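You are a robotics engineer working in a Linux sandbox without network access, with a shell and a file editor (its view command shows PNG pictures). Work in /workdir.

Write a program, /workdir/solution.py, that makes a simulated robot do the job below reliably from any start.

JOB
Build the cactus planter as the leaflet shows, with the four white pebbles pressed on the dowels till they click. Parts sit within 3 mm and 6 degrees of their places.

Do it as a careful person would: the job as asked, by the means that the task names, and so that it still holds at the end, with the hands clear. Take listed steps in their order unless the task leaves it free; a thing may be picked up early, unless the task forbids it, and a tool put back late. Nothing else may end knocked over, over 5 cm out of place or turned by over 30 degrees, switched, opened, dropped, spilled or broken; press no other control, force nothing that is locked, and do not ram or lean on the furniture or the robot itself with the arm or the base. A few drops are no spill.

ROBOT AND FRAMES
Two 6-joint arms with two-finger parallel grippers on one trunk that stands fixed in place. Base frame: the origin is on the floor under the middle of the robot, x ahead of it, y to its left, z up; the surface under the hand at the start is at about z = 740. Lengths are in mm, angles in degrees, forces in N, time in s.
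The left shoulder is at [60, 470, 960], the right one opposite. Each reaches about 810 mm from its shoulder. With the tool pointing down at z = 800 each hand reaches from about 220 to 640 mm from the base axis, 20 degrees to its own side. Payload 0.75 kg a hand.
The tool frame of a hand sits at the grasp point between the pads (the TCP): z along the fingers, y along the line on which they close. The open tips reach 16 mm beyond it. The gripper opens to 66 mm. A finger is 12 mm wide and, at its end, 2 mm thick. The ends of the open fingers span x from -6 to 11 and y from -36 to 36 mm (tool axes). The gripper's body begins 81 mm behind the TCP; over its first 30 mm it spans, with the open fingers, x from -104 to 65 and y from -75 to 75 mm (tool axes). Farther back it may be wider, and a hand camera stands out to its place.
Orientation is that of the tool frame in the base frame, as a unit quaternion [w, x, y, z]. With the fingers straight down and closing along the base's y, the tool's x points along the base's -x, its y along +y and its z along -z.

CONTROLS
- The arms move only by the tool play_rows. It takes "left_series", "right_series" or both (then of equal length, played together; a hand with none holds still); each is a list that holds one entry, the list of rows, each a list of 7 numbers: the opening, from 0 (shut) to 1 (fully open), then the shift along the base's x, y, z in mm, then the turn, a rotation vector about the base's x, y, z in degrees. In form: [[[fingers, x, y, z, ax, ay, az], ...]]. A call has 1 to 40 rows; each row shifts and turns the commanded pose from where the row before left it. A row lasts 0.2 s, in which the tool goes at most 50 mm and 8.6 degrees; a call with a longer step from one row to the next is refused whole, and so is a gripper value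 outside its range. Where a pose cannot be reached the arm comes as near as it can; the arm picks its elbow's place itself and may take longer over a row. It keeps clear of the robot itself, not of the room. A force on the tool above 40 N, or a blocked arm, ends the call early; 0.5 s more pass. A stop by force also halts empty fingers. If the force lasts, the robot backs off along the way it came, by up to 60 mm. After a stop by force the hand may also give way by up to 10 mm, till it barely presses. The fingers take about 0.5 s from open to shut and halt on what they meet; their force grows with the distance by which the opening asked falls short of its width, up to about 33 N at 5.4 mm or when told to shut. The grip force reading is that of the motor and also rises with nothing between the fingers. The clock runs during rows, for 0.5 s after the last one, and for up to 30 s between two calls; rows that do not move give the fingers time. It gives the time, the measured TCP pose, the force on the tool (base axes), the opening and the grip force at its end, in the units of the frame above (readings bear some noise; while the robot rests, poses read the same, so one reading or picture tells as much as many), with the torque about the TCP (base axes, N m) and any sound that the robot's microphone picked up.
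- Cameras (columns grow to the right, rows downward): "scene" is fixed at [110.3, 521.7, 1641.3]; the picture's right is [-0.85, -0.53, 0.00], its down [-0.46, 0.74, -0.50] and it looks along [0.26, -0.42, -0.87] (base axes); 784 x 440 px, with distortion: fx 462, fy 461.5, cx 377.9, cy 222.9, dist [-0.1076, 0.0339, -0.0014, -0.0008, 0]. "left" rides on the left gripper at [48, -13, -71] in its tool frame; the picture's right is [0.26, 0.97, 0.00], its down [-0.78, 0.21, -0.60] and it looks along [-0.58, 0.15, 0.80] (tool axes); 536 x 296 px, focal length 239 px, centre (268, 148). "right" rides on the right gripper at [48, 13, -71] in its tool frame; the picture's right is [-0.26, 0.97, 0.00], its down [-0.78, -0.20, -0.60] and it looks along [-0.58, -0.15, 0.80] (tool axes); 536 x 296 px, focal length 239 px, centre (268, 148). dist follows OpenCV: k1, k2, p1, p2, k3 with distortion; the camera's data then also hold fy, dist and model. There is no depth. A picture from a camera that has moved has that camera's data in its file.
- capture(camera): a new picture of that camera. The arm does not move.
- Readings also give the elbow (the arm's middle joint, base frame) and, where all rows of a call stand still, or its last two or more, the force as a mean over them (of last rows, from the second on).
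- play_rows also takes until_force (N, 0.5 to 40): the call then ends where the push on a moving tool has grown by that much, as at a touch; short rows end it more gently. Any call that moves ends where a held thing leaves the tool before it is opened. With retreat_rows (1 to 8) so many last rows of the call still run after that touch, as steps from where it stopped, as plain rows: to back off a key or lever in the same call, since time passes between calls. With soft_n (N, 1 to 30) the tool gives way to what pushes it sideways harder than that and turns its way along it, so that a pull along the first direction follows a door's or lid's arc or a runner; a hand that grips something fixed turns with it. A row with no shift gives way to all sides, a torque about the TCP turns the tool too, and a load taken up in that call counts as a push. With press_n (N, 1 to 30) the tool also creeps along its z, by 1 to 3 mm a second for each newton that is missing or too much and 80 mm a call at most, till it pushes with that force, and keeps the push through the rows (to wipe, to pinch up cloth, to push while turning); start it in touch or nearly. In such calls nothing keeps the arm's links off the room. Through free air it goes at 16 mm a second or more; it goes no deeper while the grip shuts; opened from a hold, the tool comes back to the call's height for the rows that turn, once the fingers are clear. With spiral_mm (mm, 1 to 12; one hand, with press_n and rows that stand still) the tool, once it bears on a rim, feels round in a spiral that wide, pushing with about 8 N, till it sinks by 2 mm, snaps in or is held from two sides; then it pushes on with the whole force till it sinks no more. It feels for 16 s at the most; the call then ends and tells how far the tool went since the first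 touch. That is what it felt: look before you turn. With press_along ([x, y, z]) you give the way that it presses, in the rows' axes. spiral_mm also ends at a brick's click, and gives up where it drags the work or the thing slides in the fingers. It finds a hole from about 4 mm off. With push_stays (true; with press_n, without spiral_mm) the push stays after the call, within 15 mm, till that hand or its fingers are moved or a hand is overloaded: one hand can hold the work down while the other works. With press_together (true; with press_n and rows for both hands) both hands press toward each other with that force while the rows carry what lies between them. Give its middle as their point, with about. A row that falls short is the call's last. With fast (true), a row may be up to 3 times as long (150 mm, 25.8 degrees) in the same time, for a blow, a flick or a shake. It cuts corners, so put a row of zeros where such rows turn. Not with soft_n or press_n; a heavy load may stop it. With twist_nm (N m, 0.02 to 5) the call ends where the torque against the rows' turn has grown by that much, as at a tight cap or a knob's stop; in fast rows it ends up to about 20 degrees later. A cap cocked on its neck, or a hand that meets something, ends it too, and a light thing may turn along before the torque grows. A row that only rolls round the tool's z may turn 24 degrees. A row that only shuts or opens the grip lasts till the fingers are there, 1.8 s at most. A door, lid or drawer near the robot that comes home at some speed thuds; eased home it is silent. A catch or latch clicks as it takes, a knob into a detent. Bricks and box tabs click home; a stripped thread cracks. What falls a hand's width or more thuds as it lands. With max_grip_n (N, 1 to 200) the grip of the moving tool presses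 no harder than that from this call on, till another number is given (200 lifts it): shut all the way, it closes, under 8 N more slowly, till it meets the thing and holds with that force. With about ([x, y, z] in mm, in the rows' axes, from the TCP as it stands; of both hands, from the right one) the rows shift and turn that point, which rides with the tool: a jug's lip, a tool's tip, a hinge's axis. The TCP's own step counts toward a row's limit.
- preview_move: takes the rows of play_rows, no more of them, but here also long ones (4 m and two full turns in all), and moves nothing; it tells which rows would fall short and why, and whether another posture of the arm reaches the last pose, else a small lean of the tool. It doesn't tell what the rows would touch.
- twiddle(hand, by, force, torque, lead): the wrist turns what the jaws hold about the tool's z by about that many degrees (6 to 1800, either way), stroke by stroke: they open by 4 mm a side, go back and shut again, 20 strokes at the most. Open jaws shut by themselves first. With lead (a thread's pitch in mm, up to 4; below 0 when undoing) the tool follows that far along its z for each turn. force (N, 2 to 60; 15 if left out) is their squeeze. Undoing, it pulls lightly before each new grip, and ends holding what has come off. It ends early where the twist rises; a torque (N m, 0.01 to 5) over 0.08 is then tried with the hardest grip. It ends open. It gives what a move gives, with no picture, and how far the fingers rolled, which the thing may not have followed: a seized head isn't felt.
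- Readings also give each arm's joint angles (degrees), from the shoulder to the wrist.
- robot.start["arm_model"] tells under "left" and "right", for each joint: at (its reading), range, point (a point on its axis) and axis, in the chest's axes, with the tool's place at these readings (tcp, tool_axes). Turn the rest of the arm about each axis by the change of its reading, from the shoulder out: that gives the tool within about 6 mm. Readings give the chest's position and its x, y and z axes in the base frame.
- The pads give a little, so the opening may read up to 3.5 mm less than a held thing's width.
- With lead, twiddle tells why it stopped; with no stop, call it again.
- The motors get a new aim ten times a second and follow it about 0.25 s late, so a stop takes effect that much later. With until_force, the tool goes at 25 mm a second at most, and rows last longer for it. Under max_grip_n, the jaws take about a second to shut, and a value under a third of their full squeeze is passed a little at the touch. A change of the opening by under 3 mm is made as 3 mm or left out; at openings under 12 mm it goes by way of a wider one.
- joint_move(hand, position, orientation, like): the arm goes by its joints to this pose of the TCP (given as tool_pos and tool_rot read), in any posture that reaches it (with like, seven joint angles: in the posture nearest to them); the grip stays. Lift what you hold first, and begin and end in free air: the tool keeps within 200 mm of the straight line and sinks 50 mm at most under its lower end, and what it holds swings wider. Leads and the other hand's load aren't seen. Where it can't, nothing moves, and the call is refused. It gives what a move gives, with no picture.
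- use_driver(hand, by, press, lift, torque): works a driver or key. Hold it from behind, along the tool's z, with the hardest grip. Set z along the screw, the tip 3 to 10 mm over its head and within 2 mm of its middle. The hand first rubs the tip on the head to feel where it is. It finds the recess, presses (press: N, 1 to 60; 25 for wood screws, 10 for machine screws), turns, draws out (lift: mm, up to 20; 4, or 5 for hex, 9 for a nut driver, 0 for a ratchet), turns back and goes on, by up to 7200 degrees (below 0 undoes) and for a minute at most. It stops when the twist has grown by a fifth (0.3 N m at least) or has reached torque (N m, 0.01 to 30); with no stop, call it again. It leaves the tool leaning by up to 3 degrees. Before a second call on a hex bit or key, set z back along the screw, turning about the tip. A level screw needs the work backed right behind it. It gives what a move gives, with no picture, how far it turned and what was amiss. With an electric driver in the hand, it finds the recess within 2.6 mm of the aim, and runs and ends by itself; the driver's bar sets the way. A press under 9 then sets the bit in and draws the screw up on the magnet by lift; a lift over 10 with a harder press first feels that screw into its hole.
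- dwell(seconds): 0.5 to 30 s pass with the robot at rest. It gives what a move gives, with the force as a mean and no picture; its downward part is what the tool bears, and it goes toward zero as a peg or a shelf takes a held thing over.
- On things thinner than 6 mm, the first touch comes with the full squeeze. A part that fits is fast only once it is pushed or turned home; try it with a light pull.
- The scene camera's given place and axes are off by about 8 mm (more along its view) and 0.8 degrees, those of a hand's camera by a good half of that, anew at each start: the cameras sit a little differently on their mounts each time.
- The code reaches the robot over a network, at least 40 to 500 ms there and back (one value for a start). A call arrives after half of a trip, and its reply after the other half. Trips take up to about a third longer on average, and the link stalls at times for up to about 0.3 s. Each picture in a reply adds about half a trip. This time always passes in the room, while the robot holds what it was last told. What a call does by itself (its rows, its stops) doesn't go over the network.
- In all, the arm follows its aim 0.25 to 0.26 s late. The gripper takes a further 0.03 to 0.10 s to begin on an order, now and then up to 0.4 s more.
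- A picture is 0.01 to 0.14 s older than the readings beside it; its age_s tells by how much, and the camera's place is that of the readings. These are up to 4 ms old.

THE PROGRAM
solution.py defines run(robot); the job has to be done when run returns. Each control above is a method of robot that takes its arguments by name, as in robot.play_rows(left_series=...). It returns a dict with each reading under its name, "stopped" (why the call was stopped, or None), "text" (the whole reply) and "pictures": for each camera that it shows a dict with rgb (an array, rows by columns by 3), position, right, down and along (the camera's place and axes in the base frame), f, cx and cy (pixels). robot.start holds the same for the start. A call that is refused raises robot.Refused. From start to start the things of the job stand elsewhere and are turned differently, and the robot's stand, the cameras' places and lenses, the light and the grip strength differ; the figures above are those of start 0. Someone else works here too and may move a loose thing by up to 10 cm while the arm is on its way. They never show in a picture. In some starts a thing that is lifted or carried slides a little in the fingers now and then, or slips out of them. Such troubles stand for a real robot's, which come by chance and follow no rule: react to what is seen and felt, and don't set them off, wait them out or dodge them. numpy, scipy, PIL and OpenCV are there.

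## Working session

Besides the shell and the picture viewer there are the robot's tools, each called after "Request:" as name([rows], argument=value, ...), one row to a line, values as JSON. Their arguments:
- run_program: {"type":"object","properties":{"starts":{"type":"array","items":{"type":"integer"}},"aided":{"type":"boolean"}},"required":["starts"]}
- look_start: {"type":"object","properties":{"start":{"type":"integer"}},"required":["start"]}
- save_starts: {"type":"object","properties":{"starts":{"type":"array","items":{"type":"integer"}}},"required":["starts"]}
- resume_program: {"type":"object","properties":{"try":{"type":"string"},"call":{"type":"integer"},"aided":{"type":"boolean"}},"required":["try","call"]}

Start 0 reads:
time: 0.0
left_tool_pos: [353.4, 223.1, 993.3]
left_tool_rot: [-0.008, 0.002, 1.0, 0.006]
left_ft_force: [-0.1, -0.3, -0.1]
left_ft_torque: [0.03, 0.02, 0.01]
left_gripper_width: 66.0
left_gripper_force: 0.0
left_joint angles: [40.1, 6.5, 0.0, 94.7, 0.0, 80.0, 39.9]
left_elbow: [131.0, 409.9, 1251.0]
right_tool_pos: [281.1, -67.2, 1074.3]
right_tool_rot: [-0.005, -0.003, 1.0, -0.009]
right_ft_force: [-1.5, -0.1, -0.1]
right_ft_torque: [0.04, 0.01, 0.03]
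right_gripper_width: 66.0
right_gripper_force: 0.0
right_joint angles: [61.2, 22.5, 0.0, 56.0, 0.0, 102.8, 60.9]
right_elbow: [141.9, -321.1, 1213.9]
chest position: [0.0, 0.1, 959.9]
chest axes: [[1.0, 0.0, 0.0], [0.0, 1.0, 0.0], [0.0, 0.0, 1.0]]
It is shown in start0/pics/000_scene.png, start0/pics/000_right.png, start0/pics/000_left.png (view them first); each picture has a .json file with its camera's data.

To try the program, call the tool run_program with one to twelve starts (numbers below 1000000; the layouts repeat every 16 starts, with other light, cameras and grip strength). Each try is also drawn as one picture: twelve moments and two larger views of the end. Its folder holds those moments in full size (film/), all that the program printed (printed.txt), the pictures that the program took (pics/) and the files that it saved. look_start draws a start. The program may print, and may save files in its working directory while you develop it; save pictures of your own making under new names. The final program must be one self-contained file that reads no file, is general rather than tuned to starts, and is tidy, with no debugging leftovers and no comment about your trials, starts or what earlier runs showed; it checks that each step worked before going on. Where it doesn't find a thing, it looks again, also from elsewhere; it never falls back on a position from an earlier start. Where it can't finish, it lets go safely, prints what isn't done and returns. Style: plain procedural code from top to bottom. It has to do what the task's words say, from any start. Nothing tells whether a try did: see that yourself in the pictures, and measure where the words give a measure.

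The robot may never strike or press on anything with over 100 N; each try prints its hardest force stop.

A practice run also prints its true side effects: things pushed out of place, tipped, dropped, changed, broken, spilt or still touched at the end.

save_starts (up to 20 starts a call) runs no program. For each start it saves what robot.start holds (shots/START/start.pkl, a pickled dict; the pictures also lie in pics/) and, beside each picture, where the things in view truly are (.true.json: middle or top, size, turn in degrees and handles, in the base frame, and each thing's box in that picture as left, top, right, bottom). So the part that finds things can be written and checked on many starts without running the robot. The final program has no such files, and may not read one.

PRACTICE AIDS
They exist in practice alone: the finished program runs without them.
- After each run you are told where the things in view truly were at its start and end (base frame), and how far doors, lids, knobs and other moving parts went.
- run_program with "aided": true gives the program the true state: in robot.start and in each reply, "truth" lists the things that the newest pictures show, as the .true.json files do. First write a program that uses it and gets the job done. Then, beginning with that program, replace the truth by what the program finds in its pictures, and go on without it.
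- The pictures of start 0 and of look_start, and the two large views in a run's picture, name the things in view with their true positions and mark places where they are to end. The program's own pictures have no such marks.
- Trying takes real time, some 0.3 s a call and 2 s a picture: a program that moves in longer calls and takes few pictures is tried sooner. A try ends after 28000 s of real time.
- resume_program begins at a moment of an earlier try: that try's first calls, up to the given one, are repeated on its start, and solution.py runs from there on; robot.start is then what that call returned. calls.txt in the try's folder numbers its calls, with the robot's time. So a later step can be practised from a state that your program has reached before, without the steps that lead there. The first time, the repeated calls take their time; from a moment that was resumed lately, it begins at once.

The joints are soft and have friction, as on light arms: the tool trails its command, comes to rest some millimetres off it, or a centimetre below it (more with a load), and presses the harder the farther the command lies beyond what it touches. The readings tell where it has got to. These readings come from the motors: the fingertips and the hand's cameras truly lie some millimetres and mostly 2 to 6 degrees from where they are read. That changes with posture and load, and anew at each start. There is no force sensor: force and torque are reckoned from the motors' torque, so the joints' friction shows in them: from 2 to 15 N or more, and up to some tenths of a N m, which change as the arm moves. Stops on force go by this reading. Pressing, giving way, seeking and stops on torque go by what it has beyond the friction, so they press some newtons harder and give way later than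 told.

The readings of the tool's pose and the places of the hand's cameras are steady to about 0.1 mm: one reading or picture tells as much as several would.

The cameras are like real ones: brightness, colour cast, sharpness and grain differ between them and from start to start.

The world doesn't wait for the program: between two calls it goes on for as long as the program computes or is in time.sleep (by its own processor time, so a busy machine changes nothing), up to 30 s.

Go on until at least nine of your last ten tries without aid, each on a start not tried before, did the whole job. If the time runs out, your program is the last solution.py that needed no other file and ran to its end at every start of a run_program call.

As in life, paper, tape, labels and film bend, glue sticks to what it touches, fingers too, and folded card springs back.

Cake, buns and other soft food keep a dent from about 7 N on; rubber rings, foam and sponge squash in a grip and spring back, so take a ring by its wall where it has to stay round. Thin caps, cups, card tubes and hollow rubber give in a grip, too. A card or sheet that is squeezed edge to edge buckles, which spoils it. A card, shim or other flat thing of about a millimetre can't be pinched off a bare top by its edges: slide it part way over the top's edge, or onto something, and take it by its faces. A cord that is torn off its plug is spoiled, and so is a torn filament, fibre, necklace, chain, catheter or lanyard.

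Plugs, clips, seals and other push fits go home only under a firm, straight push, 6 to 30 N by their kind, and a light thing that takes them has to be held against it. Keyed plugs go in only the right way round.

```bash
cd /workdir; ls -laR . | head -50; cat start0/pics/*.json; nproc; free -g; python3 -V
```

```text
.:
total 16
drwxr-xr-x  4 agent agent 4096 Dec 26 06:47 .
drwxr-xr-x 22 root  root  4096 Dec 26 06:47 ..
drwxr-xr-x  2 agent agent 4096 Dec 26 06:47 pics
drwxr-xr-x  3 agent agent 4096 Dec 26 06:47 start0

./pics:
total 8
drwxr-xr-x 2 agent agent 4096 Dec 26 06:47 .
drwxr-xr-x 4 agent agent 4096 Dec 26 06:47 ..

./start0:
total 12
drwxr-xr-x 3 agent agent 4096 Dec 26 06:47 .
drwxr-xr-x 4 agent agent 4096 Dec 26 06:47 ..
drwxr-xr-x 2 agent agent 4096 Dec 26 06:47 pics

./start0/pics:
total 932
drwxr-xr-x 2 agent agent   4096 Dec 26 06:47 .
drwxr-xr-x 3 agent agent   4096 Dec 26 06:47 ..
-rw-r--r-- 1 agent agent    196 Jan  1  1970 000_left.json
-rw-r--r-- 1 agent agent 235627 Jan  1  1970 000_left.png
-rw-r--r-- 1 agent agent    198 Jan  1  1970 000_right.json
-rw-r--r-- 1 agent agent 200303 Jan  1  1970 000_right.png
-rw-r--r-- 1 agent agent    277 Jan  1  1970 000_scene.json
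-rw-r--r-- 1 agent agent 493501 Jan  1  1970 000_scene.png
{"position": [305.5, 209.8, 1065.3], "right": [-0.2531, 0.9673, 0.0162], "down": [0.7858, 0.1958, 0.5867], "along": [0.5644, 0.1612, -0.8096], "f": 238.9, "cx": 268.0, "cy": 148.0, "age_s": 0.112}{"position": [234.3, -52.7, 1145.6], "right": [0.2493, 0.9682, -0.0221], "down": [0.7839, -0.1884, 0.5916], "along": [0.5687, -0.1647, -0.8059], "f": 238.9, "cx": 268.0, "cy": 148.0, "age_s": 0.134}{"position": [110.3, 521.7, 1641.3], "right": [-0.8501, -0.5266, 0.0], "down": [-0.4569, 0.7377, -0.4971], "along": [0.2618, -0.4226, -0.8677], "f": 462.0, "cx": 377.9, "cy": 222.9, "fy": 461.5, "dist": [-0.1076, 0.0339, -0.0014, -0.0008, 0], "model": "radial", "age_s": 0.136}2
               total        used        free      shared  buff/cache   available
Mem:               3           0           3           0           0           3
Swap:              0           0           0
Python 3.13.15
```

View /workdir/start0/pics/000_scene.png

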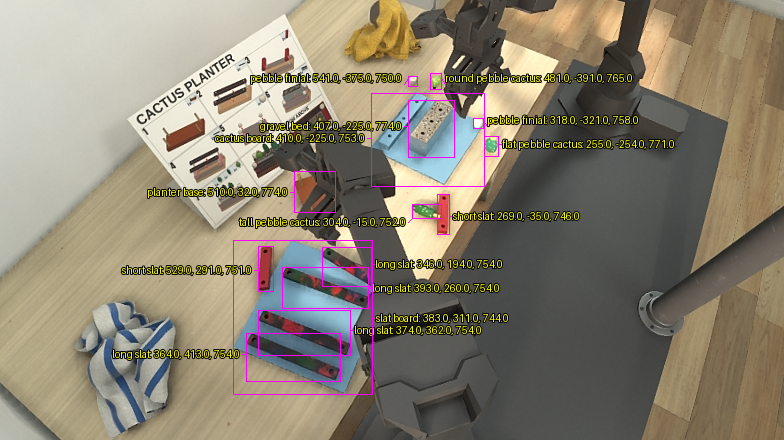

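View /workdir/start0/pics/000_right.png

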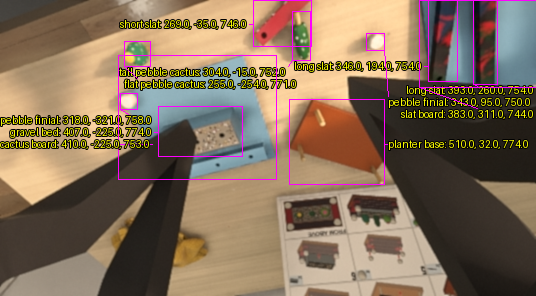

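View /workdir/start0/pics/000_left.png

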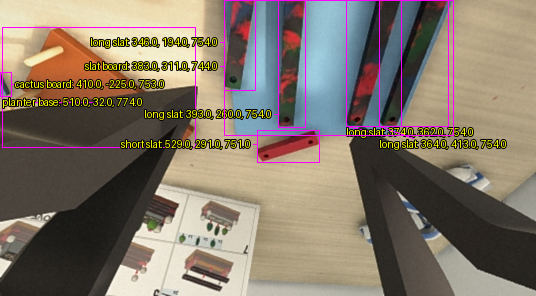

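Request:
save_starts(starts=[0,1,2,3,4,5,6,7,8,9,10,11,12,13,14,15])

```text
shots/0: start.pkl, pics/000_scene.true.json, pics/000_right.true.json, pics/000_left.true.json
shots/1: start.pkl, pics/000_scene.true.json, pics/000_right.true.json, pics/000_left.true.json
shots/2: start.pkl, pics/000_scene.true.json, pics/000_right.true.json, pics/000_left.true.json
shots/3: start.pkl, pics/000_scene.true.json, pics/000_right.true.json, pics/000_left.true.json
shots/4: start.pkl, pics/000_scene.true.json, pics/000_right.true.json, pics/000_left.true.json
shots/5: start.pkl, pics/000_scene.true.json, pics/000_right.true.json, pics/000_left.true.json
shots/6: start.pkl, pics/000_scene.true.json, pics/000_right.true.json, pics/000_left.true.json
shots/7: start.pkl, pics/000_scene.true.json, pics/000_right.true.json, pics/000_left.true.json
shots/8: start.pkl, pics/000_scene.true.json, pics/000_right.true.json, pics/000_left.true.json
shots/9: start.pkl, pics/000_scene.true.json, pics/000_right.true.json, pics/000_left.true.json
shots/10: start.pkl, pics/000_scene.true.json, pics/000_right.true.json, pics/000_left.true.json
shots/11: start.pkl, pics/000_scene.true.json, pics/000_right.true.json, pics/000_left.true.json
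shots/12: start.pkl, pics/000_scene.true.json, pics/000_right.true.json, pics/000_left.true.json
shots/13: start.pkl, pics/000_scene.true.json, pics/000_right.true.json, pics/000_left.true.json
shots/14: start.pkl, pics/000_scene.true.json, pics/000_right.true.json, pics/000_left.true.json
shots/15: start.pkl, pics/000_scene.true.json, pics/000_right.true.json, pics/000_left.true.json
```

Request:
look_start(start=1)

```text
time: 0.0
left_tool_pos: [336.6, 106.9, 1031.9]
left_tool_rot: [-0.007, 0.002, 1.0, 0.009]
left_ft_force: [0.4, 0.4, 0.3]
left_ft_torque: [0.03, -0.03, -0.02]
left_gripper_width: 66.0
left_gripper_force: 0.0
left_joint angles: [52.7, 20.6, 0.0, 67.1, 0.1, 93.6, 52.4]
left_elbow: [158.0, 342.0, 1220.0]
right_tool_pos: [320.0, -150.2, 1065.0]
right_tool_rot: [-0.006, -0.003, 1.0, -0.009]
right_ft_force: [0.8, 0.1, -0.3]
right_ft_torque: [-0.02, 0.01, -0.02]
right_gripper_width: 66.0
right_gripper_force: 0.1
right_joint angles: [50.9, 11.3, 0.0, 74.5, -0.1, 95.4, 50.6]
right_elbow: [134.0, -379.0, 1242.7]
chest position: [-0.2, -0.0, 959.9]
chest axes: [[1.0, 0.0004, 0.0], [-0.0004, 1.0, 0.0], [0.0, 0.0, 1.0]]
pictures: runs/002_start1/pics/000_scene.png, runs/002_start1/pics/000_right.png, runs/002_start1/pics/000_left.png
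```

```bash
cd /workdir; ls shots/0 shots/0/pics; cat shots/0/pics/000_scene.true.json; echo; python3 -c "
import pickle
d=pickle.load(open('shots/0/start.pkl','rb'))
for k,v in d.items():
    if k=='pictures':
        for c,p in v.items(): print(c,{a:(b if a!='rgb' else b.shape) for a,b in p.items()})
    else: print(k,repr(v))
"; pip list 2>/dev/null
```

```text
shots/0:
pics
start.pkl

shots/0/pics:
000_left.json
000_left.png
000_left.true.json
000_right.json
000_right.png
000_right.true.json
000_scene.json
000_scene.png
000_scene.true.json
{"time_s": 0.0, "things": [{"name": "planter base", "centre": [510.0, 32.0, 774.0], "size": [196.0, 106.0, 67.0], "yaw": 54.0, "tilt": 0, "foot_top_z": [740.0, 807.0], "box": [294, 171, 335, 212]}, {"name": "long slat", "centre": [346.0, 194.0, 754.0], "size": [190.0, 22.0, 13.0], "yaw": -1.0, "tilt": 0, "foot_top_z": [748.0, 761.0], "box": [322, 247, 371, 286]}, {"name": "long slat", "centre": [393.0, 260.0, 754.0], "size": [190.0, 22.0, 13.0], "yaw": 11.0, "tilt": 0, "foot_top_z": [748.0, 761.0], "box": [282, 267, 368, 308]}, {"name": "long slat", "centre": [374.0, 362.0, 754.0], "size": [190.0, 22.0, 13.0], "yaw": 11.0, "tilt": 0, "foot_top_z": [748.0, 761.0], "box": [258, 310, 350, 355]}, {"name": "long slat", "centre": [364.0, 413.0, 754.0], "size": [190.0, 22.0, 13.0], "yaw": 11.0, "tilt": 0, "foot_top_z": [748.0, 761.0], "box": [246, 333, 340, 381]}, {"name": "short slat", "centre": [269.0, -35.0, 746.0], "size": [100.0, 22.0, 13.0], "yaw": 116.0, "tilt": 0, "foot_top_z": [740.0, 753.0], "box": [437, 194, 449, 234]}, {"name": "short slat", "centre": [529.0, 291.0, 751.0], "size": [100.0, 22.0, 13.0], "yaw": 125.0, "tilt": 9, "foot_top_z": [740.0, 763.0], "box": [258, 246, 273, 291]}, {"name": "gravel bed", "centre": [407.0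, -225.0, 774.0], "size": [140.0, 50.0, 52.0], "yaw": -90.0, "tilt": 0, "foot_top_z": [748.0, 800.0], "box": [408, 100, 454, 157]}, {"name": "round pebble cactus", "centre": [481.0, -391.0, 765.0], "size": [32.0, 29.0, 51.0], "yaw": -102.0, "tilt": 0, "foot_top_z": [740.0, 791.0], "box": [430, 73, 441, 89]}, {"name": "tall pebble cactus", "centre": [304.0, -15.0, 752.0], "size": [25.0, 21.0, 71.0], "yaw": 93.0, "tilt": 99, "foot_top_z": [733.0, 771.0], "box": [412, 204, 441, 218]}, {"name": "flat pebble cactus", "centre": [255.0, -254.0, 771.0], "size": [34.0, 18.0, 63.0], "yaw": -4.0, "tilt": 0, "foot_top_z": [740.0, 803.0], "box": [484, 136, 498, 156]}, {"name": "pebble finial", "centre": [343.0, 95.0, 750.0], "size": [25.0, 23.0, 20.0], "yaw": -80.0, "tilt": 0, "foot_top_z": [740.0, 760.0]}, {"name": "pebble finial", "centre": [541.0, -375.0, 750.0], "size": [25.0, 23.0, 20.0], "yaw": -136.0, "tilt": 0, "foot_top_z": [740.0, 760.0], "box": [408, 76, 417, 86]}, {"name": "pebble finial", "centre": [318.0, -321.0, 758.0], "size": [25.0, 23.0, 20.0], "yaw": -172.0, "tilt": 0, "foot_top_z": [748.0, 768.0], "box": [473, 118, 483, 128]}, {"name": "slat board", "centre": [383.0, 311.0, 744.0], "size": [260.0, 240.0, 8.0], "yaw": -79.0, "tilt": 0, "foot_top_z": [740.0, 748.0], "box": [233, 240, 372, 394]}, {"name": "cactus board", "centre": [410.0, -225.0, 753.0], "size": [230.0, 210.0, 26.0], "yaw": -90.0, "tilt": 0, "foot_top_z": [740.0, 766.0], "box": [371, 93, 484, 186]}]}
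stopped None
text 'time: 0.0\nleft_tool_pos: [353.4, 223.1, 993.3]\nleft_tool_rot: [-0.008, 0.002, 1.0, 0.006]\nleft_ft_force: [-0.1, -0.3, -0.1]\nleft_ft_torque: [0.03, 0.02, 0.01]\nleft_gripper_width: 66.0\nleft_gripper_force: 0.0\nleft_joint angles: [40.1, 6.5, 0.0, 94.7, 0.0, 80.0, 39.9]\nleft_elbow: [131.0, 409.9, 1251.0]\nright_tool_pos: [281.1, -67.2, 1074.3]\nright_tool_rot: [-0.005, -0.003, 1.0, -0.009]\nright_ft_force: [-1.5, -0.1, -0.1]\nright_ft_torque: [0.04, 0.01, 0.03]\nright_gripper_width: 66.0\nright_gripper_force: 0.0\nright_joint angles: [61.2, 22.5, 0.0, 56.0, 0.0, 102.8, 60.9]\nright_elbow: [141.9, -321.1, 1213.9]\nchest position: [0.0, 0.1, 959.9]\nchest axes: [[1.0, 0.0, 0.0], [0.0, 1.0, 0.0], [0.0, 0.0, 1.0]]'
time 0.0
left_tool_pos [353.4, 223.1, 993.3]
left_tool_rot [-0.008, 0.002, 1.0, 0.006]
left_ft_force [-0.1, -0.3, -0.1]
left_ft_torque [0.03, 0.02, 0.01]
left_gripper_width 66.0
left_gripper_force 0.0
left_joint angles [40.1, 6.5, 0.0, 94.7, 0.0, 80.0, 39.9]
left_elbow [131.0, 409.9, 1251.0]
right_tool_pos [281.1, -67.2, 1074.3]
right_tool_rot [-0.005, -0.003, 1.0, -0.009]
right_ft_force [-1.5, -0.1, -0.1]
right_ft_torque [0.04, 0.01, 0.03]
right_gripper_width 66.0
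right_gripper_force 0.0
right_joint angles [61.2, 22.5, 0.0, 56.0, 0.0, 102.8, 60.9]
right_elbow [141.9, -321.1, 1213.9]
chest position [0.0, 0.1, 959.9]
chest axes [[1.0, 0.0, 0.0], [0.0, 1.0, 0.0], [0.0, 0.0, 1.0]]
scene {'position': array([ 110.3,  521.7, 1641.3]), 'right': array([-0.8501, -0.5266,  0.    ]), 'down': array([-0.4569,  0.7377, -0.4971]), 'along': array([ 0.2618, -0.4226, -0.8677]), 'f': 462.0, 'cx': 377.9, 'cy': 222.9, 'fy': 461.5, 'dist': array([-0.1076,  0.0339, -0.0014, -0.0008,  0.    ]), 'model': 'radial', 'age_s': 0.136, 'rgb': (440, 784, 3)}
right {'position': array([ 234.3,  -52.7, 1145.6]), 'right': array([ 0.2493,  0.9682, -0.0221]), 'down': array([ 0.7839, -0.1884,  0.5916]), 'along': array([ 0.5687, -0.1647, -0.8059]), 'f': 238.9, 'cx': 268.0, 'cy': 148.0, 'age_s': 0.134, 'rgb': (296, 536, 3)}
left {'position': array([ 305.5,  209.8, 1065.3]), 'right': array([-0.2531,  0.9673,  0.0162]), 'down': array([0.7858, 0.1958, 0.5867]), 'along': array([ 0.5644,  0.1612, -0.8096]), 'f': 238.9, 'cx': 268.0, 'cy': 148.0, 'age_s': 0.112, 'rgb': (296, 536, 3)}
arm_model {'left': {'at': [40.09, 6.48, 0.0, 94.71, 0.01, 79.96, 39.85], 'range': [[-175.0, 175.0], [-104.0, 70.0], [0.0, 0.0], [2.0, 178.0], [-175.0, 175.0], [-105.0, 126.0], [-175.0, 175.0]], 'point': [[60.0, 470.0, -48.1], [60.0, 470.0, 0.0], [60.0, 470.0, 0.0], [131.2, 410.1, 291.4], [281.3, 283.7, 252.5], [356.3, 220.6, 233.1], [354.7, 221.9, 128.4]], 'axis': [[0.0, 0.0, -1.0], [0.644, 0.765, 0.0], [0.0, 0.0, 0.0], [0.644, 0.765, 0.0], [-0.7504, 0.6318, 0.1941], [0.644, 0.765, -0.0003], [0.0156, -0.0128, 0.9998]], 'slides': [False, False, False, False, False, False, False], 'tcp': [353.3, 223.1, 33.4], 'tool_axes': [[-0.9999, 0.0033, 0.0149], [0.0035, 0.9999, 0.0128], [-0.0148, 0.0128, -0.9998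]]}, 'right': {'at': [61.24, 22.52, 0.0, 55.98, 0.02, 102.78, 60.86], 'range': [[-175.0, 175.0], [-104.0, 70.0], [0.0, 0.0], [2.0, 178.0], [-175.0, 175.0], [-105.0, 126.0], [-175.0, 175.0]], 'point': [[60.0, -470.0, -48.0], [60.0, -470.0, 0.0], [60.0, -470.0, 0.0], [141.8, -321.0, 254.3], [236.1, -149.2, 294.2], [283.2, -63.3, 314.1], [282.1, -65.4, 209.4]], 'axis': [[0.0, 0.0, 1.0], [-0.8766, 0.4812, 0.0], [0.0, 0.0, 0.0], [-0.8766, 0.4812, 0.0], [0.4715, 0.859, 0.1993], [-0.8767, 0.4811, 0.0003], [-0.0111, -0.0194, -0.9998]], 'slides': [False, False, False, False, False, False, False], 'tcp': [281.1, -67.2, 114.4], 'tool_axes': [[-0.9999, -0.0058, 0.0104], [-0.006, 0.9998, -0.0194], [-0.0103, -0.0194, -0.9998]]}}
```

View /workdir/runs/002_start1/pics/000_scene.png

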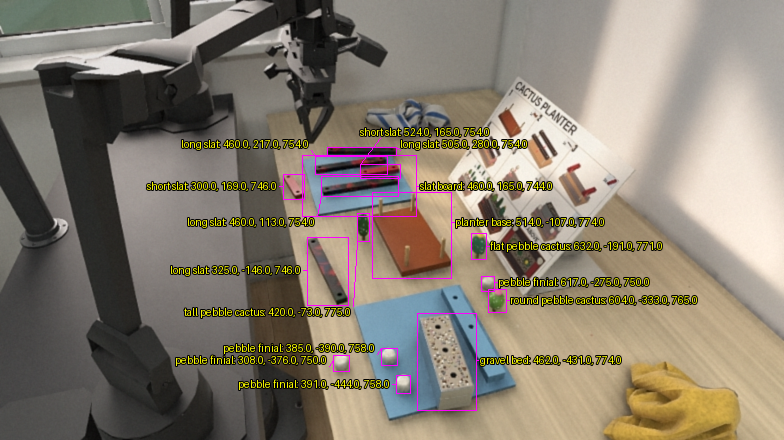

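```bash
cd /workdir; mkdir -p v; python3 -c "
import cv2,numpy as np
for k in range(4):
    ims=[cv2.imread(f'shots/{s}/pics/000_scene.png') for s in range(4*k,4*k+4)]
    cv2.imwrite(f'v/scenes{k}.png',np.vstack([np.hstack(ims[:2]),np.hstack(ims[2:])]))
"
python3 - <<'E'
import json
for s in range(16):
    seen={}
    for c in ['scene','left','right']:
        for t in json.load(open(f'/workdir/shots/{s}/pics/000_{c}.true.json'))['things']:
            seen[(t['name'],tuple(t['centre']))]=t
    cam=json.load(open(f'/workdir/shots/{s}/pics/000_scene.json'))
    print('---',s,cam['position'],cam['f'])
    for k,t in sorted(seen.items()): print('  ',t['name'],[int(x) for x in t['centre']],int(t['yaw']),t['tilt'],[int(x) for x in t['foot_top_z']], t['size'] if s==1 else '')
E
```

```text
--- 0 [110.3, 521.7, 1641.3] 462.0
   cactus board [410, -225, 753] -90 0 [740, 766] 
   flat pebble cactus [255, -254, 771] -4 0 [740, 803] 
   gravel bed [407, -225, 774] -90 0 [748, 800] 
   long slat [346, 194, 754] -1 0 [748, 761] 
   long slat [364, 413, 754] 11 0 [748, 761] 
   long slat [374, 362, 754] 11 0 [748, 761] 
   long slat [393, 260, 754] 11 0 [748, 761] 
   pebble finial [318, -321, 758] -172 0 [748, 768] 
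   pebble finial [343, 95, 750] -80 0 [740, 760] 
   pebble finial [541, -375, 750] -136 0 [740, 760] 
   planter base [510, 32, 774] 54 0 [740, 807] 
   round pebble cactus [481, -391, 765] -102 0 [740, 791] 
   short slat [269, -35, 746] 116 0 [740, 753] 
   short slat [529, 291, 751] 125 9 [740, 763] 
   slat board [383, 311, 744] -79 0 [740, 748] 
   tall pebble cactus [304, -15, 752] 93 99 [733, 771] 
--- 1 [248.1, -817.9, 1394.0] 468.1
   flat pebble cactus [632, -191, 771] 122 0 [740, 803] [34.0, 18.0, 63.0]
   gravel bed [462, -431, 774] -96 0 [748, 800] [140.0, 50.0, 52.0]
   long slat [325, -146, 746] -82 0 [740, 753] [190.0, 22.0, 13.0]
   long slat [460, 113, 754] 0 0 [748, 761] [190.0, 22.0, 13.0]
   long slat [460, 217, 754] 0 0 [748, 761] [190.0, 22.0, 13.0]
   long slat [505, 280, 754] -16 0 [748, 761] [190.0, 22.0, 13.0]
   pebble finial [308, -376, 750] -158 0 [740, 760] [25.0, 23.0, 20.0]
   pebble finial [385, -390, 758] 157 0 [748, 768] [25.0, 23.0, 20.0]
   pebble finial [391, -444, 758] -99 0 [748, 768] [25.0, 23.0, 20.0]
   pebble finial [617, -275, 750] 20 0 [740, 760] [25.0, 23.0, 20.0]
   planter base [514, -107, 774] -88 0 [740, 807] [196.0, 106.0, 67.0]
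   round pebble cactus [604, -333, 765] -105 0 [740, 791] [32.0, 29.0, 51.0]
   short slat [300, 169, 746] 101 0 [740, 753] [100.0, 22.0, 13.0]
   short slat [524, 165, 754] 0 0 [748, 761] [100.0, 22.0, 13.0]
   slat board [460, 165, 744] -90 0 [740, 748] [260.0, 240.0, 8.0]
   tall pebble cactus [420, -73, 775] 154 0 [740, 811] [25.0, 21.0, 71.0]
--- 2 [378.6, -736.8, 1433.6] 443.2
   flat pebble cactus [610, 2, 771] 143 0 [740, 803] 
   gravel bed [431, -265, 774] -91 0 [748, 800] 
   long slat [393, 41, 751] -97 2 [740, 761] 
   long slat [460, 213, 754] 0 0 [748, 761] 
   long slat [460, 317, 754] 0 0 [748, 761] 
   long slat [460, 369, 754] 0 0 [748, 761] 
   pebble finial [305, -34, 750] 91 0 [740, 760] 
   pebble finial [349, -178, 758] -171 0 [748, 768] 
   pebble finial [404, -157, 758] 163 0 [748, 768] 
   pebble finial [578, -161, 750] 150 0 [740, 760] 
   planter base [512, -11, 774] -86 0 [740, 807] 
   round pebble cactus [535, -399, 765] -89 0 [740, 791] 
   short slat [318, 136, 746] 88 0 [740, 753] 
   short slat [600, 249, 751] -64 9 [740, 763] 
   slat board [460, 265, 744] -90 0 [740, 748] 
   tall pebble cactus [492, -169, 785] 30 1 [750, 821] 
--- 3 [264.2, -13.7, 1818.3] 485.7
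   flat pebble cactus [581, -10, 771] -79 0 [740, 803] 
   gravel bed [479, -144, 774] -85 0 [748, 800] 
   long slat [460, 261, 754] 0 0 [748, 761] 
   long slat [460, 313, 754] 0 0 [748, 761] 
   long slat [460, 417, 754] 0 0 [748, 761] 
   long slat [460, 469, 754] 0 0 [748, 761] 
   pebble finial [319, -8, 750] -165 0 [740, 760] 
   pebble finial [347, 193, 750] -152 0 [740, 760] 
   pebble finial [374, 126, 750] -24 0 [740, 760] 
   pebble finial [499, 25, 750] 33 0 [740, 760] 
   planter base [553, 133, 774] 166 0 [740, 807] 
   round pebble cactus [372, -231, 765] -140 0 [740, 791] 
   short slat [308, 280, 746] 88 0 [740, 753] 
   short slat [396, 365, 754] 0 0 [748, 761] 
   slat board [460, 365, 744] -90 0 [740, 748] 
   tall pebble cactus [588, -312, 775] -55 0 [740, 811] 
--- 4 [432.4, 664.5, 1643.8] 430.1
   cactus board [460, -175, 753] -90 0 [740, 766] 
   flat pebble cactus [586, -258, 771] -47 0 [740, 803] 
   gravel bed [457, -175, 774] -90 0 [748, 800] 
   long slat [460, 261, 754] 0 0 [748, 761] 
   long slat [460, 313, 754] 0 0 [748, 761] 
   long slat [460, 417, 754] 0 0 [748, 761] 
   long slat [469, 479, 754] -9 0 [748, 761] 
   pebble finial [339, -333, 750] 130 0 [740, 760] 
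   pebble finial [373, 172, 750] -10 0 [740, 760] 
   pebble finial [530, 8, 750] -27 0 [740, 760] 
   pebble finial [669, -263, 750] -91 0 [740, 760] 
   planter base [545, 134, 774] -168 0 [740, 807] 
   round pebble cactus [328, -245, 765] -47 0 [740, 791] 
   short slat [298, 310, 746] 72 0 [740, 753] 
   short slat [625, 294, 746] -81 0 [740, 753] 
   tall pebble cactus [578, -67, 775] 162 0 [740, 811] 
--- 5 [404.9, -671.9, 1623.2] 378.9
   flat pebble cactus [586, -357, 771] 163 0 [740, 803] 
   gravel bed [457, -275, 774] -90 0 [748, 800] 
   long slat [406, 79, 752] 124 3 [740, 763] 
   long slat [451, 368, 754] 4 0 [748, 761] 
   long slat [455, 316, 754] 4 0 [748, 761] 
   long slat [463, 212, 754] 4 0 [748, 761] 
   pebble finial [363, -482, 750] 179 0 [740, 760] 
   pebble finial [430, -48, 750] 117 0 [740, 760] 
   pebble finial [438, -460, 750] 111 0 [740, 760] 
   pebble finial [623, -430, 750] 19 0 [740, 760] 
   planter base [577, -27, 774] -94 0 [740, 807] 
   round pebble cactus [384, -193, 766] 27 119 [737, 795] 
   short slat [468, 471, 746] 135 0 [740, 753] 
   short slat [548, 129, 753] -143 10 [740, 765] 
   slat board [459, 264, 744] -86 0 [740, 748] 
   tall pebble cactus [352, -71, 775] -173 0 [740, 811] 
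--- 6 [-60.2, -949.5, 1536.3] 562.5
   flat pebble cactus [574, -117, 771] -156 0 [740, 803] 
   gravel bed [457, -275, 774] -90 0 [748, 800] 
   long slat [379, 67, 751] -58 3 [740, 762] 
   long slat [446, 314, 754] 1 0 [748, 761] 
   long slat [446, 366, 754] 1 0 [748, 761] 
   long slat [448, 210, 754] 1 0 [748, 761] 
   pebble finial [308, -84, 750] -102 0 [740, 760] 
   pebble finial [320, -160, 750] 18 0 [740, 760] 
   pebble finial [344, -232, 751] 129 9 [739, 763] 
   pebble finial [426, -64, 750] -166 0 [740, 760] 
   planter base [572, 7, 774] 30 0 [740, 807] 
   round pebble cactus [591, -204, 765] -164 0 [740, 791] 
   short slat [319, 306, 753] 75 15 [740, 765] 
   short slat [667, 195, 746] -52 0 [740, 753] 
   slat board [447, 262, 744] -89 0 [740, 748] 
   tall pebble cactus [293, -242, 775] -49 0 [740, 811] 
--- 7 [364.1, 664.2, 1473.5] 425.0
   flat pebble cactus [349, -29, 771] 104 0 [740, 803] 
   gravel bed [457, -275, 774] -90 0 [748, 800] 
   long slat [489, 205, 754] -8 0 [748, 761] 
   long slat [503, 309, 754] -8 0 [748, 761] 
   long slat [510, 360, 754] -8 0 [748, 761] 
   long slat [600, 106, 751] 1 33 [740, 763] 
   pebble finial [312, -268, 750] -171 0 [740, 760] 
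   pebble finial [324, 27, 750] 29 0 [740, 760] 
   pebble finial [390, -436, 750] -165 0 [740, 760] 
   pebble finial [581, -251, 750] 34 0 [740, 760] 
   planter base [515, -5, 774] -7 0 [740, 807] 
   round pebble cactus [525, -150, 765] -142 0 [740, 791] 
   short slat [356, 116, 746] 143 0 [740, 753] 
   short slat [560, 248, 754] -8 0 [748, 761] 
   slat board [496, 257, 744] -98 0 [740, 748] 
   tall pebble cactus [617, -164, 775] -180 0 [740, 811] 
--- 8 [55.6, -789.4, 1954.5] 479.6
   cactus board [460, -275, 753] -90 0 [740, 766] 
   flat pebble cactus [592, -277, 771] -126 0 [740, 803] 
   gravel bed [457, -275, 774] -90 0 [748, 800] 
   long slat [453, 363, 754] 8 0 [748, 761] 
   long slat [460, 312, 754] 8 0 [748, 761] 
   long slat [475, 209, 754] 8 0 [748, 761] 
   long slat [482, 157, 754] 8 0 [748, 761] 
   pebble finial [364, -23, 750] -42 0 [740, 760] 
   pebble finial [377, -506, 750] -91 0 [740, 760] 
   pebble finial [446, -465, 750] -45 0 [740, 760] 
   pebble finial [621, -175, 750] 74 0 [740, 760] 
   planter base [560, -17, 774] -73 0 [740, 807] 
   round pebble cactus [563, -343, 773] -7 0 [748, 799] 
   short slat [374, 55, 746] -26 0 [740, 753] 
   short slat [484, 510, 746] -151 0 [740, 753] 
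   tall pebble cactus [337, -361, 775] -113 0 [740, 811] 
--- 9 [264.5, -1085.4, 1582.0] 562.5
   flat pebble cactus [396, -206, 779] 9 0 [748, 811] 
   gravel bed [456, -275, 774] -90 0 [748, 800] 
   long slat [459, 167, 754] -2 0 [748, 761] 
   long slat [460, 219, 754] -2 0 [748, 761] 
   long slat [463, 323, 754] -2 0 [748, 761] 
   long slat [498, 382, 754] 4 0 [748, 761] 
   pebble finial [308, -346, 750] -157 0 [740, 760] 
   pebble finial [311, -217, 750] -39 0 [740, 760] 
   pebble finial [353, -437, 750] 20 0 [740, 760] 
   pebble finial [678, -350, 750] -54 0 [740, 760] 
   planter base [464, -14, 774] 70 0 [740, 807] 
   round pebble cactus [304, -416, 765] 84 0 [740, 791] 
   short slat [337, -11, 746] -103 0 [740, 753] 
   short slat [390, 278, 754] 3 0 [748, 761] 
   slat board [462, 271, 744] -92 0 [740, 748] 
   tall pebble cactus [609, -73, 775] -45 0 [740, 811] 
--- 10 [66.1, -743.6, 1375.0] 539.0
   flat pebble cactus [300, -258, 771] 36 0 [740, 803] 
   gravel bed [483, -282, 774] -95 0 [748, 800] 
   long slat [439, 357, 754] -167 0 [748, 761] 
   long slat [463, 223, 754] 173 0 [748, 761] 
   long slat [469, 135, 754] 0 0 [748, 761] 
   long slat [471, 291, 754] 0 0 [748, 761] 
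   pebble finial [342, -72, 750] -11 0 [740, 760] 
   pebble finial [435, -11, 750] 178 0 [740, 760] 
   pebble finial [534, -147, 751] 9 90 [738, 764] 
   pebble finial [628, -70, 750] 140 0 [740, 760] 
   planter base [522, -24, 774] -91 0 [740, 807] 
   round pebble cactus [566, -435, 765] 179 0 [740, 791] 
   short slat [394, 67, 746] 167 0 [740, 753] 
   short slat [638, 109, 746] 83 0 [740, 753] 
   slat board [470, 239, 744] -90 0 [740, 748] 
   tall pebble cactus [330, -342, 775] 16 0 [740, 811] 
--- 11 [183.0, -1108.6, 1672.4] 562.5
   cactus board [439, -364, 753] -86 0 [740, 766] 
   flat pebble cactus [292, -346, 771] 175 0 [740, 803] 
   gravel bed [462, -317, 774] -94 0 [748, 800] 
   long slat [447, 68, 754] -2 0 [748, 761] 
   long slat [448, 120, 754] -2 0 [748, 761] 
   long slat [452, 224, 754] -2 0 [748, 761] 
   long slat [454, 276, 754] -2 0 [748, 761] 
   pebble finial [296, -402, 750] -176 180 [740, 760] 
   pebble finial [351, -30, 750] -143 0 [740, 760] 
   pebble finial [606, -295, 750] 60 0 [740, 760] 
   pebble finial [626, -518, 750] -69 0 [740, 760] 
   planter base [562, -104, 774] 0 0 [740, 807] 
   round pebble cactus [382, -539, 765] 4 0 [740, 791] 
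   short slat [425, -163, 746] -98 0 [740, 753] 
   short slat [654, 82, 746] 114 0 [740, 753] 
   tall pebble cactus [418, -12, 775] 97 0 [740, 811] 
--- 12 [-11.9, -924.8, 1893.8] 562.5
   cactus board [455, -421, 753] -90 0 [740, 766] 
   flat pebble cactus [545, -317, 781] -112 2 [749, 814] 
   gravel bed [452, -421, 774] -90 0 [748, 800] 
   long slat [423, 271, 754] 9 0 [748, 761] 
   long slat [431, 219, 754] 9 0 [748, 761] 
   long slat [447, 116, 754] 9 0 [748, 761] 
   long slat [558, -29, 746] 174 0 [740, 753] 
   pebble finial [337, -274, 750] -100 0 [740, 760] 
   pebble finial [395, -74, 750] -158 0 [740, 760] 
   pebble finial [397, -179, 750] -114 0 [740, 760] 
   pebble finial [523, -262, 750] -108 0 [740, 760] 
   planter base [531, -154, 774] -178 0 [740, 807] 
   round pebble cactus [588, -412, 765] -165 0 [740, 791] 
   short slat [316, 31, 751] -112 8 [740, 763] 
   short slat [582, 95, 752] -72 17 [740, 763] 
   tall pebble cactus [337, -524, 775] -8 0 [740, 811] 
--- 13 [7.1, -731.1, 1372.0] 437.8
   flat pebble cactus [279, -314, 771] -136 0 [740, 803] 
   gravel bed [405, -270, 774] 81 0 [748, 800] 
   long slat [357, 457, 753] -13 10 [740, 766] 
   long slat [364, 226, 754] 180 0 [748, 761] 
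   long slat [408, 372, 754] 2 0 [748, 761] 
   long slat [412, 268, 754] 2 0 [748, 761] 
   pebble finial [264, -211, 750] -94 0 [740, 760] 
   pebble finial [268, -436, 750] -75 0 [740, 760] 
   pebble finial [364, 80, 750] -23 0 [740, 760] 
   pebble finial [608, -74, 750] 5 0 [740, 760] 
   planter base [501, 12, 774] 96 0 [740, 807] 
   round pebble cactus [571, -140, 765] 129 0 [740, 791] 
   short slat [312, 141, 746] 2 0 [740, 753] 
   short slat [579, 239, 746] -109 0 [740, 753] 
   slat board [410, 320, 744] -88 0 [740, 748] 
   tall pebble cactus [347, -387, 775] 51 0 [740, 811] 
--- 14 [-210.0, 354.9, 1517.0] 545.6
   flat pebble cactus [521, -457, 771] -180 0 [740, 803] 
   gravel bed [410, -329, 774] -95 0 [748, 800] 
   long slat [359, 317, 754] 179 0 [748, 761] 
   long slat [410, 111, 754] 0 0 [748, 761] 
   long slat [410, 163, 754] 0 0 [748, 761] 
   long slat [410, 267, 754] 0 0 [748, 761] 
   pebble finial [270, -142, 750] -15 0 [740, 760] 
   pebble finial [326, -387, 758] 84 0 [748, 768] 
   pebble finial [332, -253, 758] -21 0 [748, 768] 
   pebble finial [423, -522, 750] 93 0 [740, 760] 
   planter base [415, -73, 774] 171 0 [740, 807] 
   round pebble cactus [335, -198, 765] 142 0 [740, 791] 
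   short slat [343, 29, 746] -175 0 [740, 753] 
   short slat [371, 397, 746] 177 0 [740, 753] 
   slat board [410, 215, 744] -90 0 [740, 748] 
   tall pebble cactus [566, -46, 775] 132 0 [740, 811] 
--- 15 [296.5, 554.2, 1643.3] 418.0
   flat pebble cactus [402, -437, 771] -177 0 [740, 803] 
   gravel bed [457, -275, 774] -90 0 [748, 800] 
   long slat [323, -28, 746] -79 0 [740, 753] 
   long slat [444, 410, 752] -173 10 [740, 764] 
   long slat [465, 210, 754] -6 0 [748, 761] 
   long slat [476, 313, 754] -6 0 [748, 761] 
   pebble finial [315, -292, 750] 20 0 [740, 760] 
   pebble finial [385, -93, 750] 67 0 [740, 760] 
   pebble finial [527, -462, 750] 154 0 [740, 760] 
   pebble finial [558, -142, 750] -11 0 [740, 760] 
   planter base [521, 12, 774] 12 0 [740, 807] 
   round pebble cactus [330, -377, 765] 138 0 [740, 791] 
   short slat [369, 157, 754] 28 0 [748, 761] 
   short slat [601, 245, 751] 86 25 [740, 761] 
   slat board [471, 261, 744] -96 0 [740, 748] 
   tall pebble cactus [622, -115, 775] 26 0 [740, 811] 
```

View /workdir/v/scenes0.png

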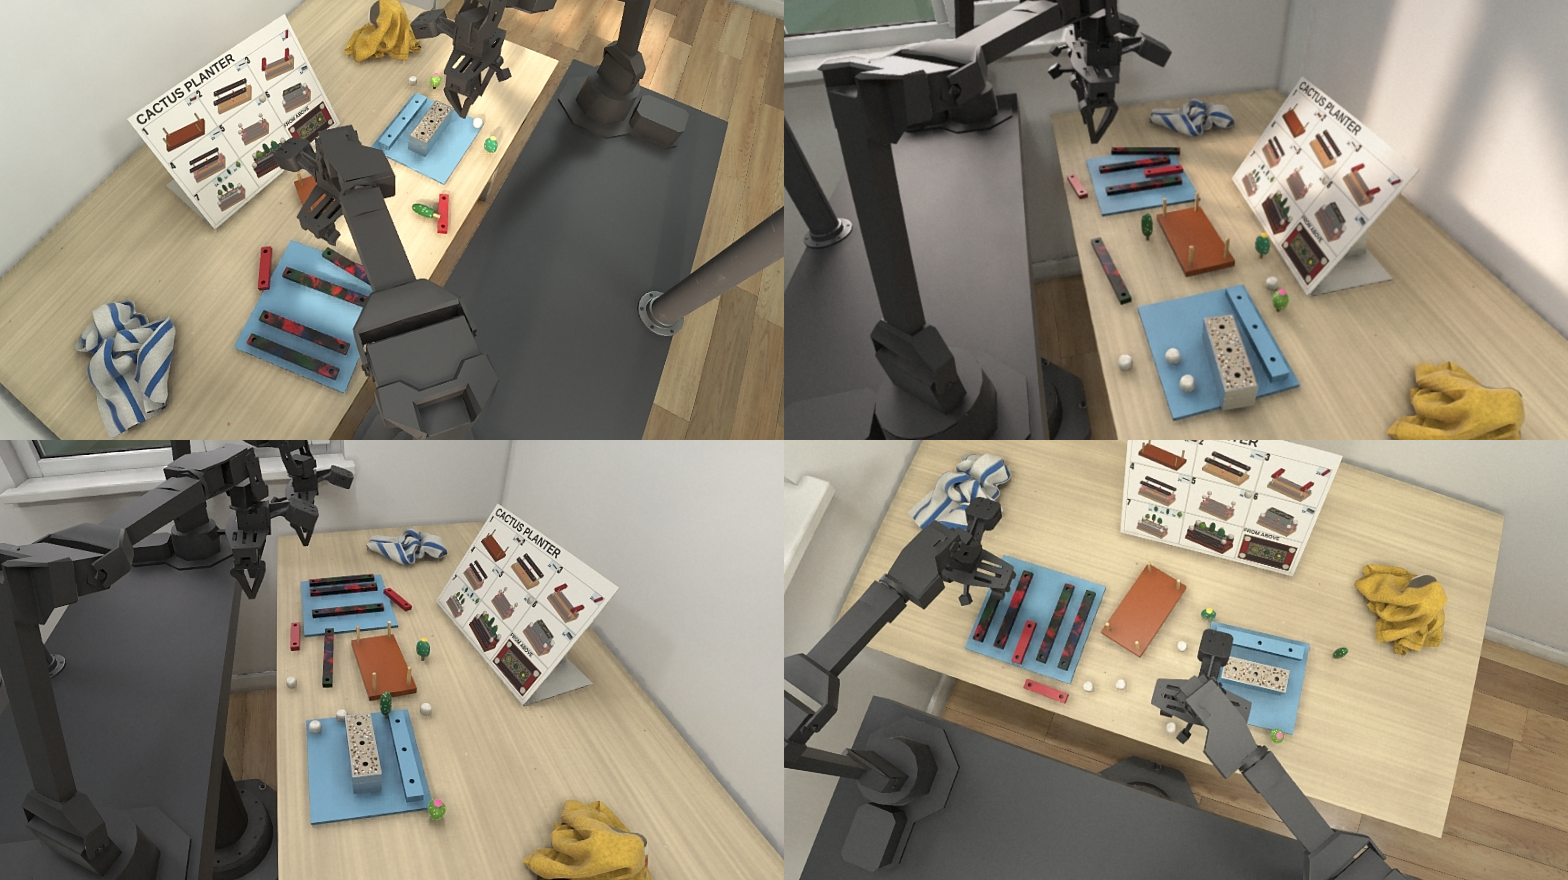

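```bash
cd /workdir; cat > solution.py <<'E'
import numpy as np, cv2, os, sys
from scipy.spatial.transform import Rotation as Rot
def rot(q): return Rot.from_quat([q[1],q[2],q[3],q[0]])
def quat(R):
    q=R.as_quat(); return [q[3],q[0],q[1],q[2]]
def run(robot):
    print(os.getcwd(), sys.version, os.listdir('.'), os.path.exists('/workdir/shots'))
    print([a for a in dir(robot) if not a.startswith('_')])
    r=robot.start
    print([t['name'] for t in r['truth']] if 'truth' in r else None)
    def go(h,p,R,op=1):
        nonlocal r
        p0=np.array(r[h+'_tool_pos']); R0=rot(r[h+'_tool_rot'])
        d=np.array(p)-p0; w=np.degrees((R*R0.inv()).as_rotvec())
        n=int(max(np.linalg.norm(d)/30,np.linalg.norm(w)/6))+1
        rows=[[op,*(d/n),*(w/n)]]*n+[[op,0,0,0,0,0,0]]*2
        r=robot.play_rows(**{h+'_series':[rows]})
        print(h,p,r[h+'_tool_pos'],r['stopped'],list(r['pictures']))
    D=Rot.from_quat([0,1,0,0])
    print(r['text'])
    for p,a in [([560,-20,1000],35),([620,-20,960],35),([650,-60,900],35),([650,40,900],35),([660,140,900],35),([700,-20,980],35),([700,100,980],35)]:
        go('right',p,Rot.from_euler('y',-a,degrees=True)*D)
        c=robot.capture(camera='right')
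    print(r['text']); print(c['text'], c.keys())
    robot.capture(camera='scene')
E
python3 - <<'E'
import json,numpy as np,cv2
c=json.load(open('/workdir/shots/3/pics/000_scene.json'))
R=np.array([c['right'],c['down'],c['along']]).T
for uv in [(1121-784,533-440),(1296-784,575-440)]:
    n=cv2.undistortPoints(np.array([[uv]],float),np.array([[c['f'],0,c['cx']],[0,c['fy'],c['cy']],[0,0,1]]),np.array(c['dist']))[0,0]
    d=R@[n[0],n[1],1]; p=np.array(c['position']); print(p+d*(745-p[2])/d[2])
E
```

```text
[747.14707085 250.31788276 745.        ]
[ 777.29130323 -178.69605898  745.        ]
```

```bash
cd /workdir; python3 - <<'E'
s=open('solution.py').read()
i=s.index("    for p,a in"); j=s.index("    print(r['text']); print(c")
s=s[:i]+'''    for h,p,a,z in [('right',[600,-100,980],35,10),('right',[680,-100,900],35,10),('right',[700,-100,980],35,20),('right',[680,-60,880],35,30),('right',[400,-200,1000],0,0),('left',[600,150,980],35,-10),('left',[680,150,900],35,-10),('left',[700,150,980],35,-20),('left',[680,100,880],35,-30)]:
        go(h,p,Rot.from_euler('z',z,degrees=True)*Rot.from_euler('y',-a,degrees=True)*D)
        c=robot.capture(camera=h)
'''+s[j:]
open('solution.py','w').write(s)
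E
```

```text
(no output)
```

Request:
run_program(starts=[3], aided=true)

```text
start 3: the program ran to its end; ended at 25 s after 19 calls; force stops 0; side effects: none; picture: runs/003_start3/film.png
truly, at the start (base frame, mm): planter base middle [553.0, 133.0, 774.0], turned 166.0 degrees; long slat middle [460.0, 261.0, 754.0], turned 0.0 degrees; long slat middle [460.0, 313.0, 754.0], turned 0.0 degrees; long slat middle [460.0, 417.0, 754.0], turned 0.0 degrees; long slat middle [460.0, 469.0, 754.0], turned 0.0 degrees; short slat middle [396.0, 365.0, 754.0], turned 0.0 degrees; short slat middle [308.0, 280.0, 746.0], turned 88.0 degrees; gravel bed middle [479.0, -144.0, 774.0], turned -85.0 degrees; round pebble cactus middle [372.0, -231.0, 765.0], turned -140.0 degrees; tall pebble cactus middle [588.0, -312.0, 775.0], turned -55.0 degrees; flat pebble cactus middle [581.0, -10.0, 771.0], turned -79.0 degrees; pebble finial middle [374.0, 126.0, 750.0], turned -24.0 degrees; pebble finial middle [499.0, 25.0, 750.0], turned 33.0 degrees; pebble finial middle [347.0, 193.0, 750.0], turned -152.0 degrees; pebble finial middle [319.0, -8.0, 750.0], turned -165.0 degrees; slat board middle [460.0, 365.0, 744.0], turned -90.0 degrees
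truly, at the end (base frame, mm): planter base middle [553.0, 133.0, 774.0], turned 166.0 degrees; long slat middle [460.0, 261.0, 754.0], turned 0.0 degrees; long slat middle [460.0, 313.0, 754.0], turned 0.0 degrees; long slat middle [460.0, 417.0, 754.0], turned 0.0 degrees; long slat middle [460.0, 469.0, 754.0], turned 0.0 degrees; short slat middle [308.0, 280.0, 746.0], turned 88.0 degrees; gravel bed middle [479.0, -144.0, 774.0], turned -85.0 degrees; round pebble cactus middle [372.0, -231.0, 765.0], turned -140.0 degrees; tall pebble cactus middle [588.0, -312.0, 775.0], turned -55.0 degrees; flat pebble cactus middle [581.0, -10.0, 771.0], turned -79.0 degrees; pebble finial middle [374.0, 126.0, 750.0], turned -24.0 degrees; pebble finial middle [499.0, 25.0, 750.0], turned 33.0 degrees; pebble finial middle [347.0, 193.0, 750.0], turned -152.0 degrees; pebble finial middle [319.0, -8.0, 750.0], turned -165.0 degrees; leaflet middle [827.0, 45.0, 873.0], turned -87.0 degrees; cactus board middle [482.0, -144.0, 753.0], turned -85.0 degrees
3.0] ['.link', 'solution.py', 'printed.txt', 'pics'] True
['Refused', 'start']
['planter base', 'long slat', 'long slat', 'long slat', 'long slat', 'short slat', 'short slat', 'gravel bed', 'round pebble cactus', 'tall pebble cactus', 'flat pebble cactus', 'pebble finial', 'pebble finial', 'pebble finial', 'pebble finial', 'slat board']
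time: 0.0
left_tool_pos: [442.8, 395.0, 977.3]
left_tool_rot: [-0.01, 0.0, 1.0, 0.003]
left_ft_force: [-1.0, 0.0, 0.5]
left_ft_torque: [-0.01, 0.02, -0.05]
left_gripper_width: 66.1
left_gripper_force: 0.0
left_joint angles: [11.1, 8.5, 0.0, 95.3, -0.1, 77.5, 11.1]
left_elbow: [161.1, 450.0, 1248.2]
right_tool_pos: [347.7, -48.4, 979.7]
right_tool_rot: [-0.008, -0.004, 1.0, -0.009]
right_ft_force: [0.4, -1.6, 0.0]
right_ft_torque: [-0.01, -0.01, 0.05]
right_gripper_width: 66.1
right_gripper_force: 0.0
right_joint angles: [55.6, 33.5, 0.0, 56.1, 0.2, 91.8, 55.1]
right_elbow: [182.1, -292.1, 1177.0]
chest position: [0.1, 0.1, 960.0]
chest axes: [[1.0, 0.0, 0.0], [0.0, 1.0, 0.0], [0.0, 0.0, 1.0]]
right [600, -100, 980] [597.1, -100.1, 977.3] None []
right [680, -100, 900] [648.5, -99.9, 927.5] None []
right [700, -100, 980] [648.8, -99.6, 926.2] None []
right [680, -60, 880] [648.8, -94.6, 922.3] None []
right [400, -200, 1000] [405.4, -201.2, 1002.4] None []
left [600, 150, 980] [599.4, 155.2, 972.9] None []
left [680, 150, 900] [676.9, 142.7, 899.7] None []
left [700, 150, 980] [683.4, 147.2, 924.9] None []
left [680, 100, 880] [682.6, 130.1, 901.2] None []
time: 23.2
left_tool_pos: [682.6, 130.1, 901.2]
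left_tool_rot: [0.294, 0.176, 0.938, -0.057]
left_ft_force: [-2.0, 1.3, 0.4]
left_ft_torque: [0.06, 0.07, 0.08]
left_gripper_width: 66.1
left_gripper_force: 0.1
left_joint angles: [30.0, 67.2, 0.0, 14.4, -5.3, 64.0, 9.5]
left_elbow: [320.0, 319.8, 1021.0]
left hand out of reach, approached as far as the arm can: row 2 (row 2: joint 2 at its end (1 is at the shoulder); short by 11.0 mm and 3.0 degrees)
right_tool_pos: [403.5, -200.7, 1002.6]
right_tool_rot: [0.006, 0.003, 1.0, -0.004]
right_ft_force: [4.0, 3.5, -0.2]
right_ft_torque: [-0.01, -0.05, 0.03]
right_gripper_width: 66.1
right_gripper_force: 0.0
right_joint angles: [38.5, 15.5, 0.0, 80.5, -0.8, 83.9, 38.9]
right_elbow: [167.9, -385.0, 1232.9]
left joints allow a turn about the tool's z of: [180.0, -160.0]
chest position: [0.1, 0.1, 960.0]
chest axes: [[1.0, 0.0, 0.0], [0.0, 1.0, 0.0], [0.0, 0.0, 1.0]]
taken dict_keys(['stopped', 'text', 'taken', 'truth', 'pictures'])
```

```bash
cd /workdir; ls runs/003_start3 runs/003_start3/*/; cat runs/003_start3/calls.txt | head -5; head -c 300 runs/003_start3/printed.txt; python3 -c "
import cv2,numpy as np,glob
fs=sorted(glob.glob('runs/003_start3/pics/*.png'))
fs=[f for f in fs if 'scene' not in f and '000' not in f]
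ims=[cv2.imread(f)[::-1,::-1] for f in fs]
print(fs)
cv2.imwrite('v/a.png',np.vstack([np.hstack(ims[i:i+3]) for i in (0,3,6)]))
"
```

```text
runs/003_start3:
calls.txt
film
film.png
pics
printed.txt
solution.py

runs/003_start3/film/:
00_0s.png
01_0s.png
02_5s.png
03_5s.png
04_13s.png
05_13s.png
06_19s.png
07_19s.png
08_24s.png
09_24s.png
10_25s.png
11_25s.png

runs/003_start3/pics/:
000_left.json
000_left.png
000_right.json
000_right.png
000_scene.json
000_scene.png
002_right.json
002_right.png
005_right.json
005_right.png
007_right.json
007_right.png
009_right.json
009_right.png
012_right.json
012_right.png
014_left.json
014_left.png
017_left.json
017_left.png
019_left.json
019_left.png
021_left.json
021_left.png
022_scene.json
022_scene.png
1 3.0 s play_rows
2 3.4 s capture
3 5.1 s play_rows
4 5.5 s capture
5 6.8 s play_rows
/workdir/runs/003_start3 3.13.15 (main, Aug  5 2026, 12:25:43) [GCC 15.3.0] ['.link', 'solution.py', 'printed.txt', 'pics'] True
['Refused', 'start']
['planter base', 'long slat', 'long slat', 'long slat', 'long slat', 'short slat', 'short slat', 'gravel bed', 'round pebble cactus', 'tall pebble cac['runs/003_start3/pics/002_right.png', 'runs/003_start3/pics/005_right.png', 'runs/003_start3/pics/007_right.png', 'runs/003_start3/pics/009_right.png', 'runs/003_start3/pics/012_right.png', 'runs/003_start3/pics/014_left.png', 'runs/003_start3/pics/017_left.png', 'runs/003_start3/pics/019_left.png', 'runs/003_start3/pics/021_left.png']
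```

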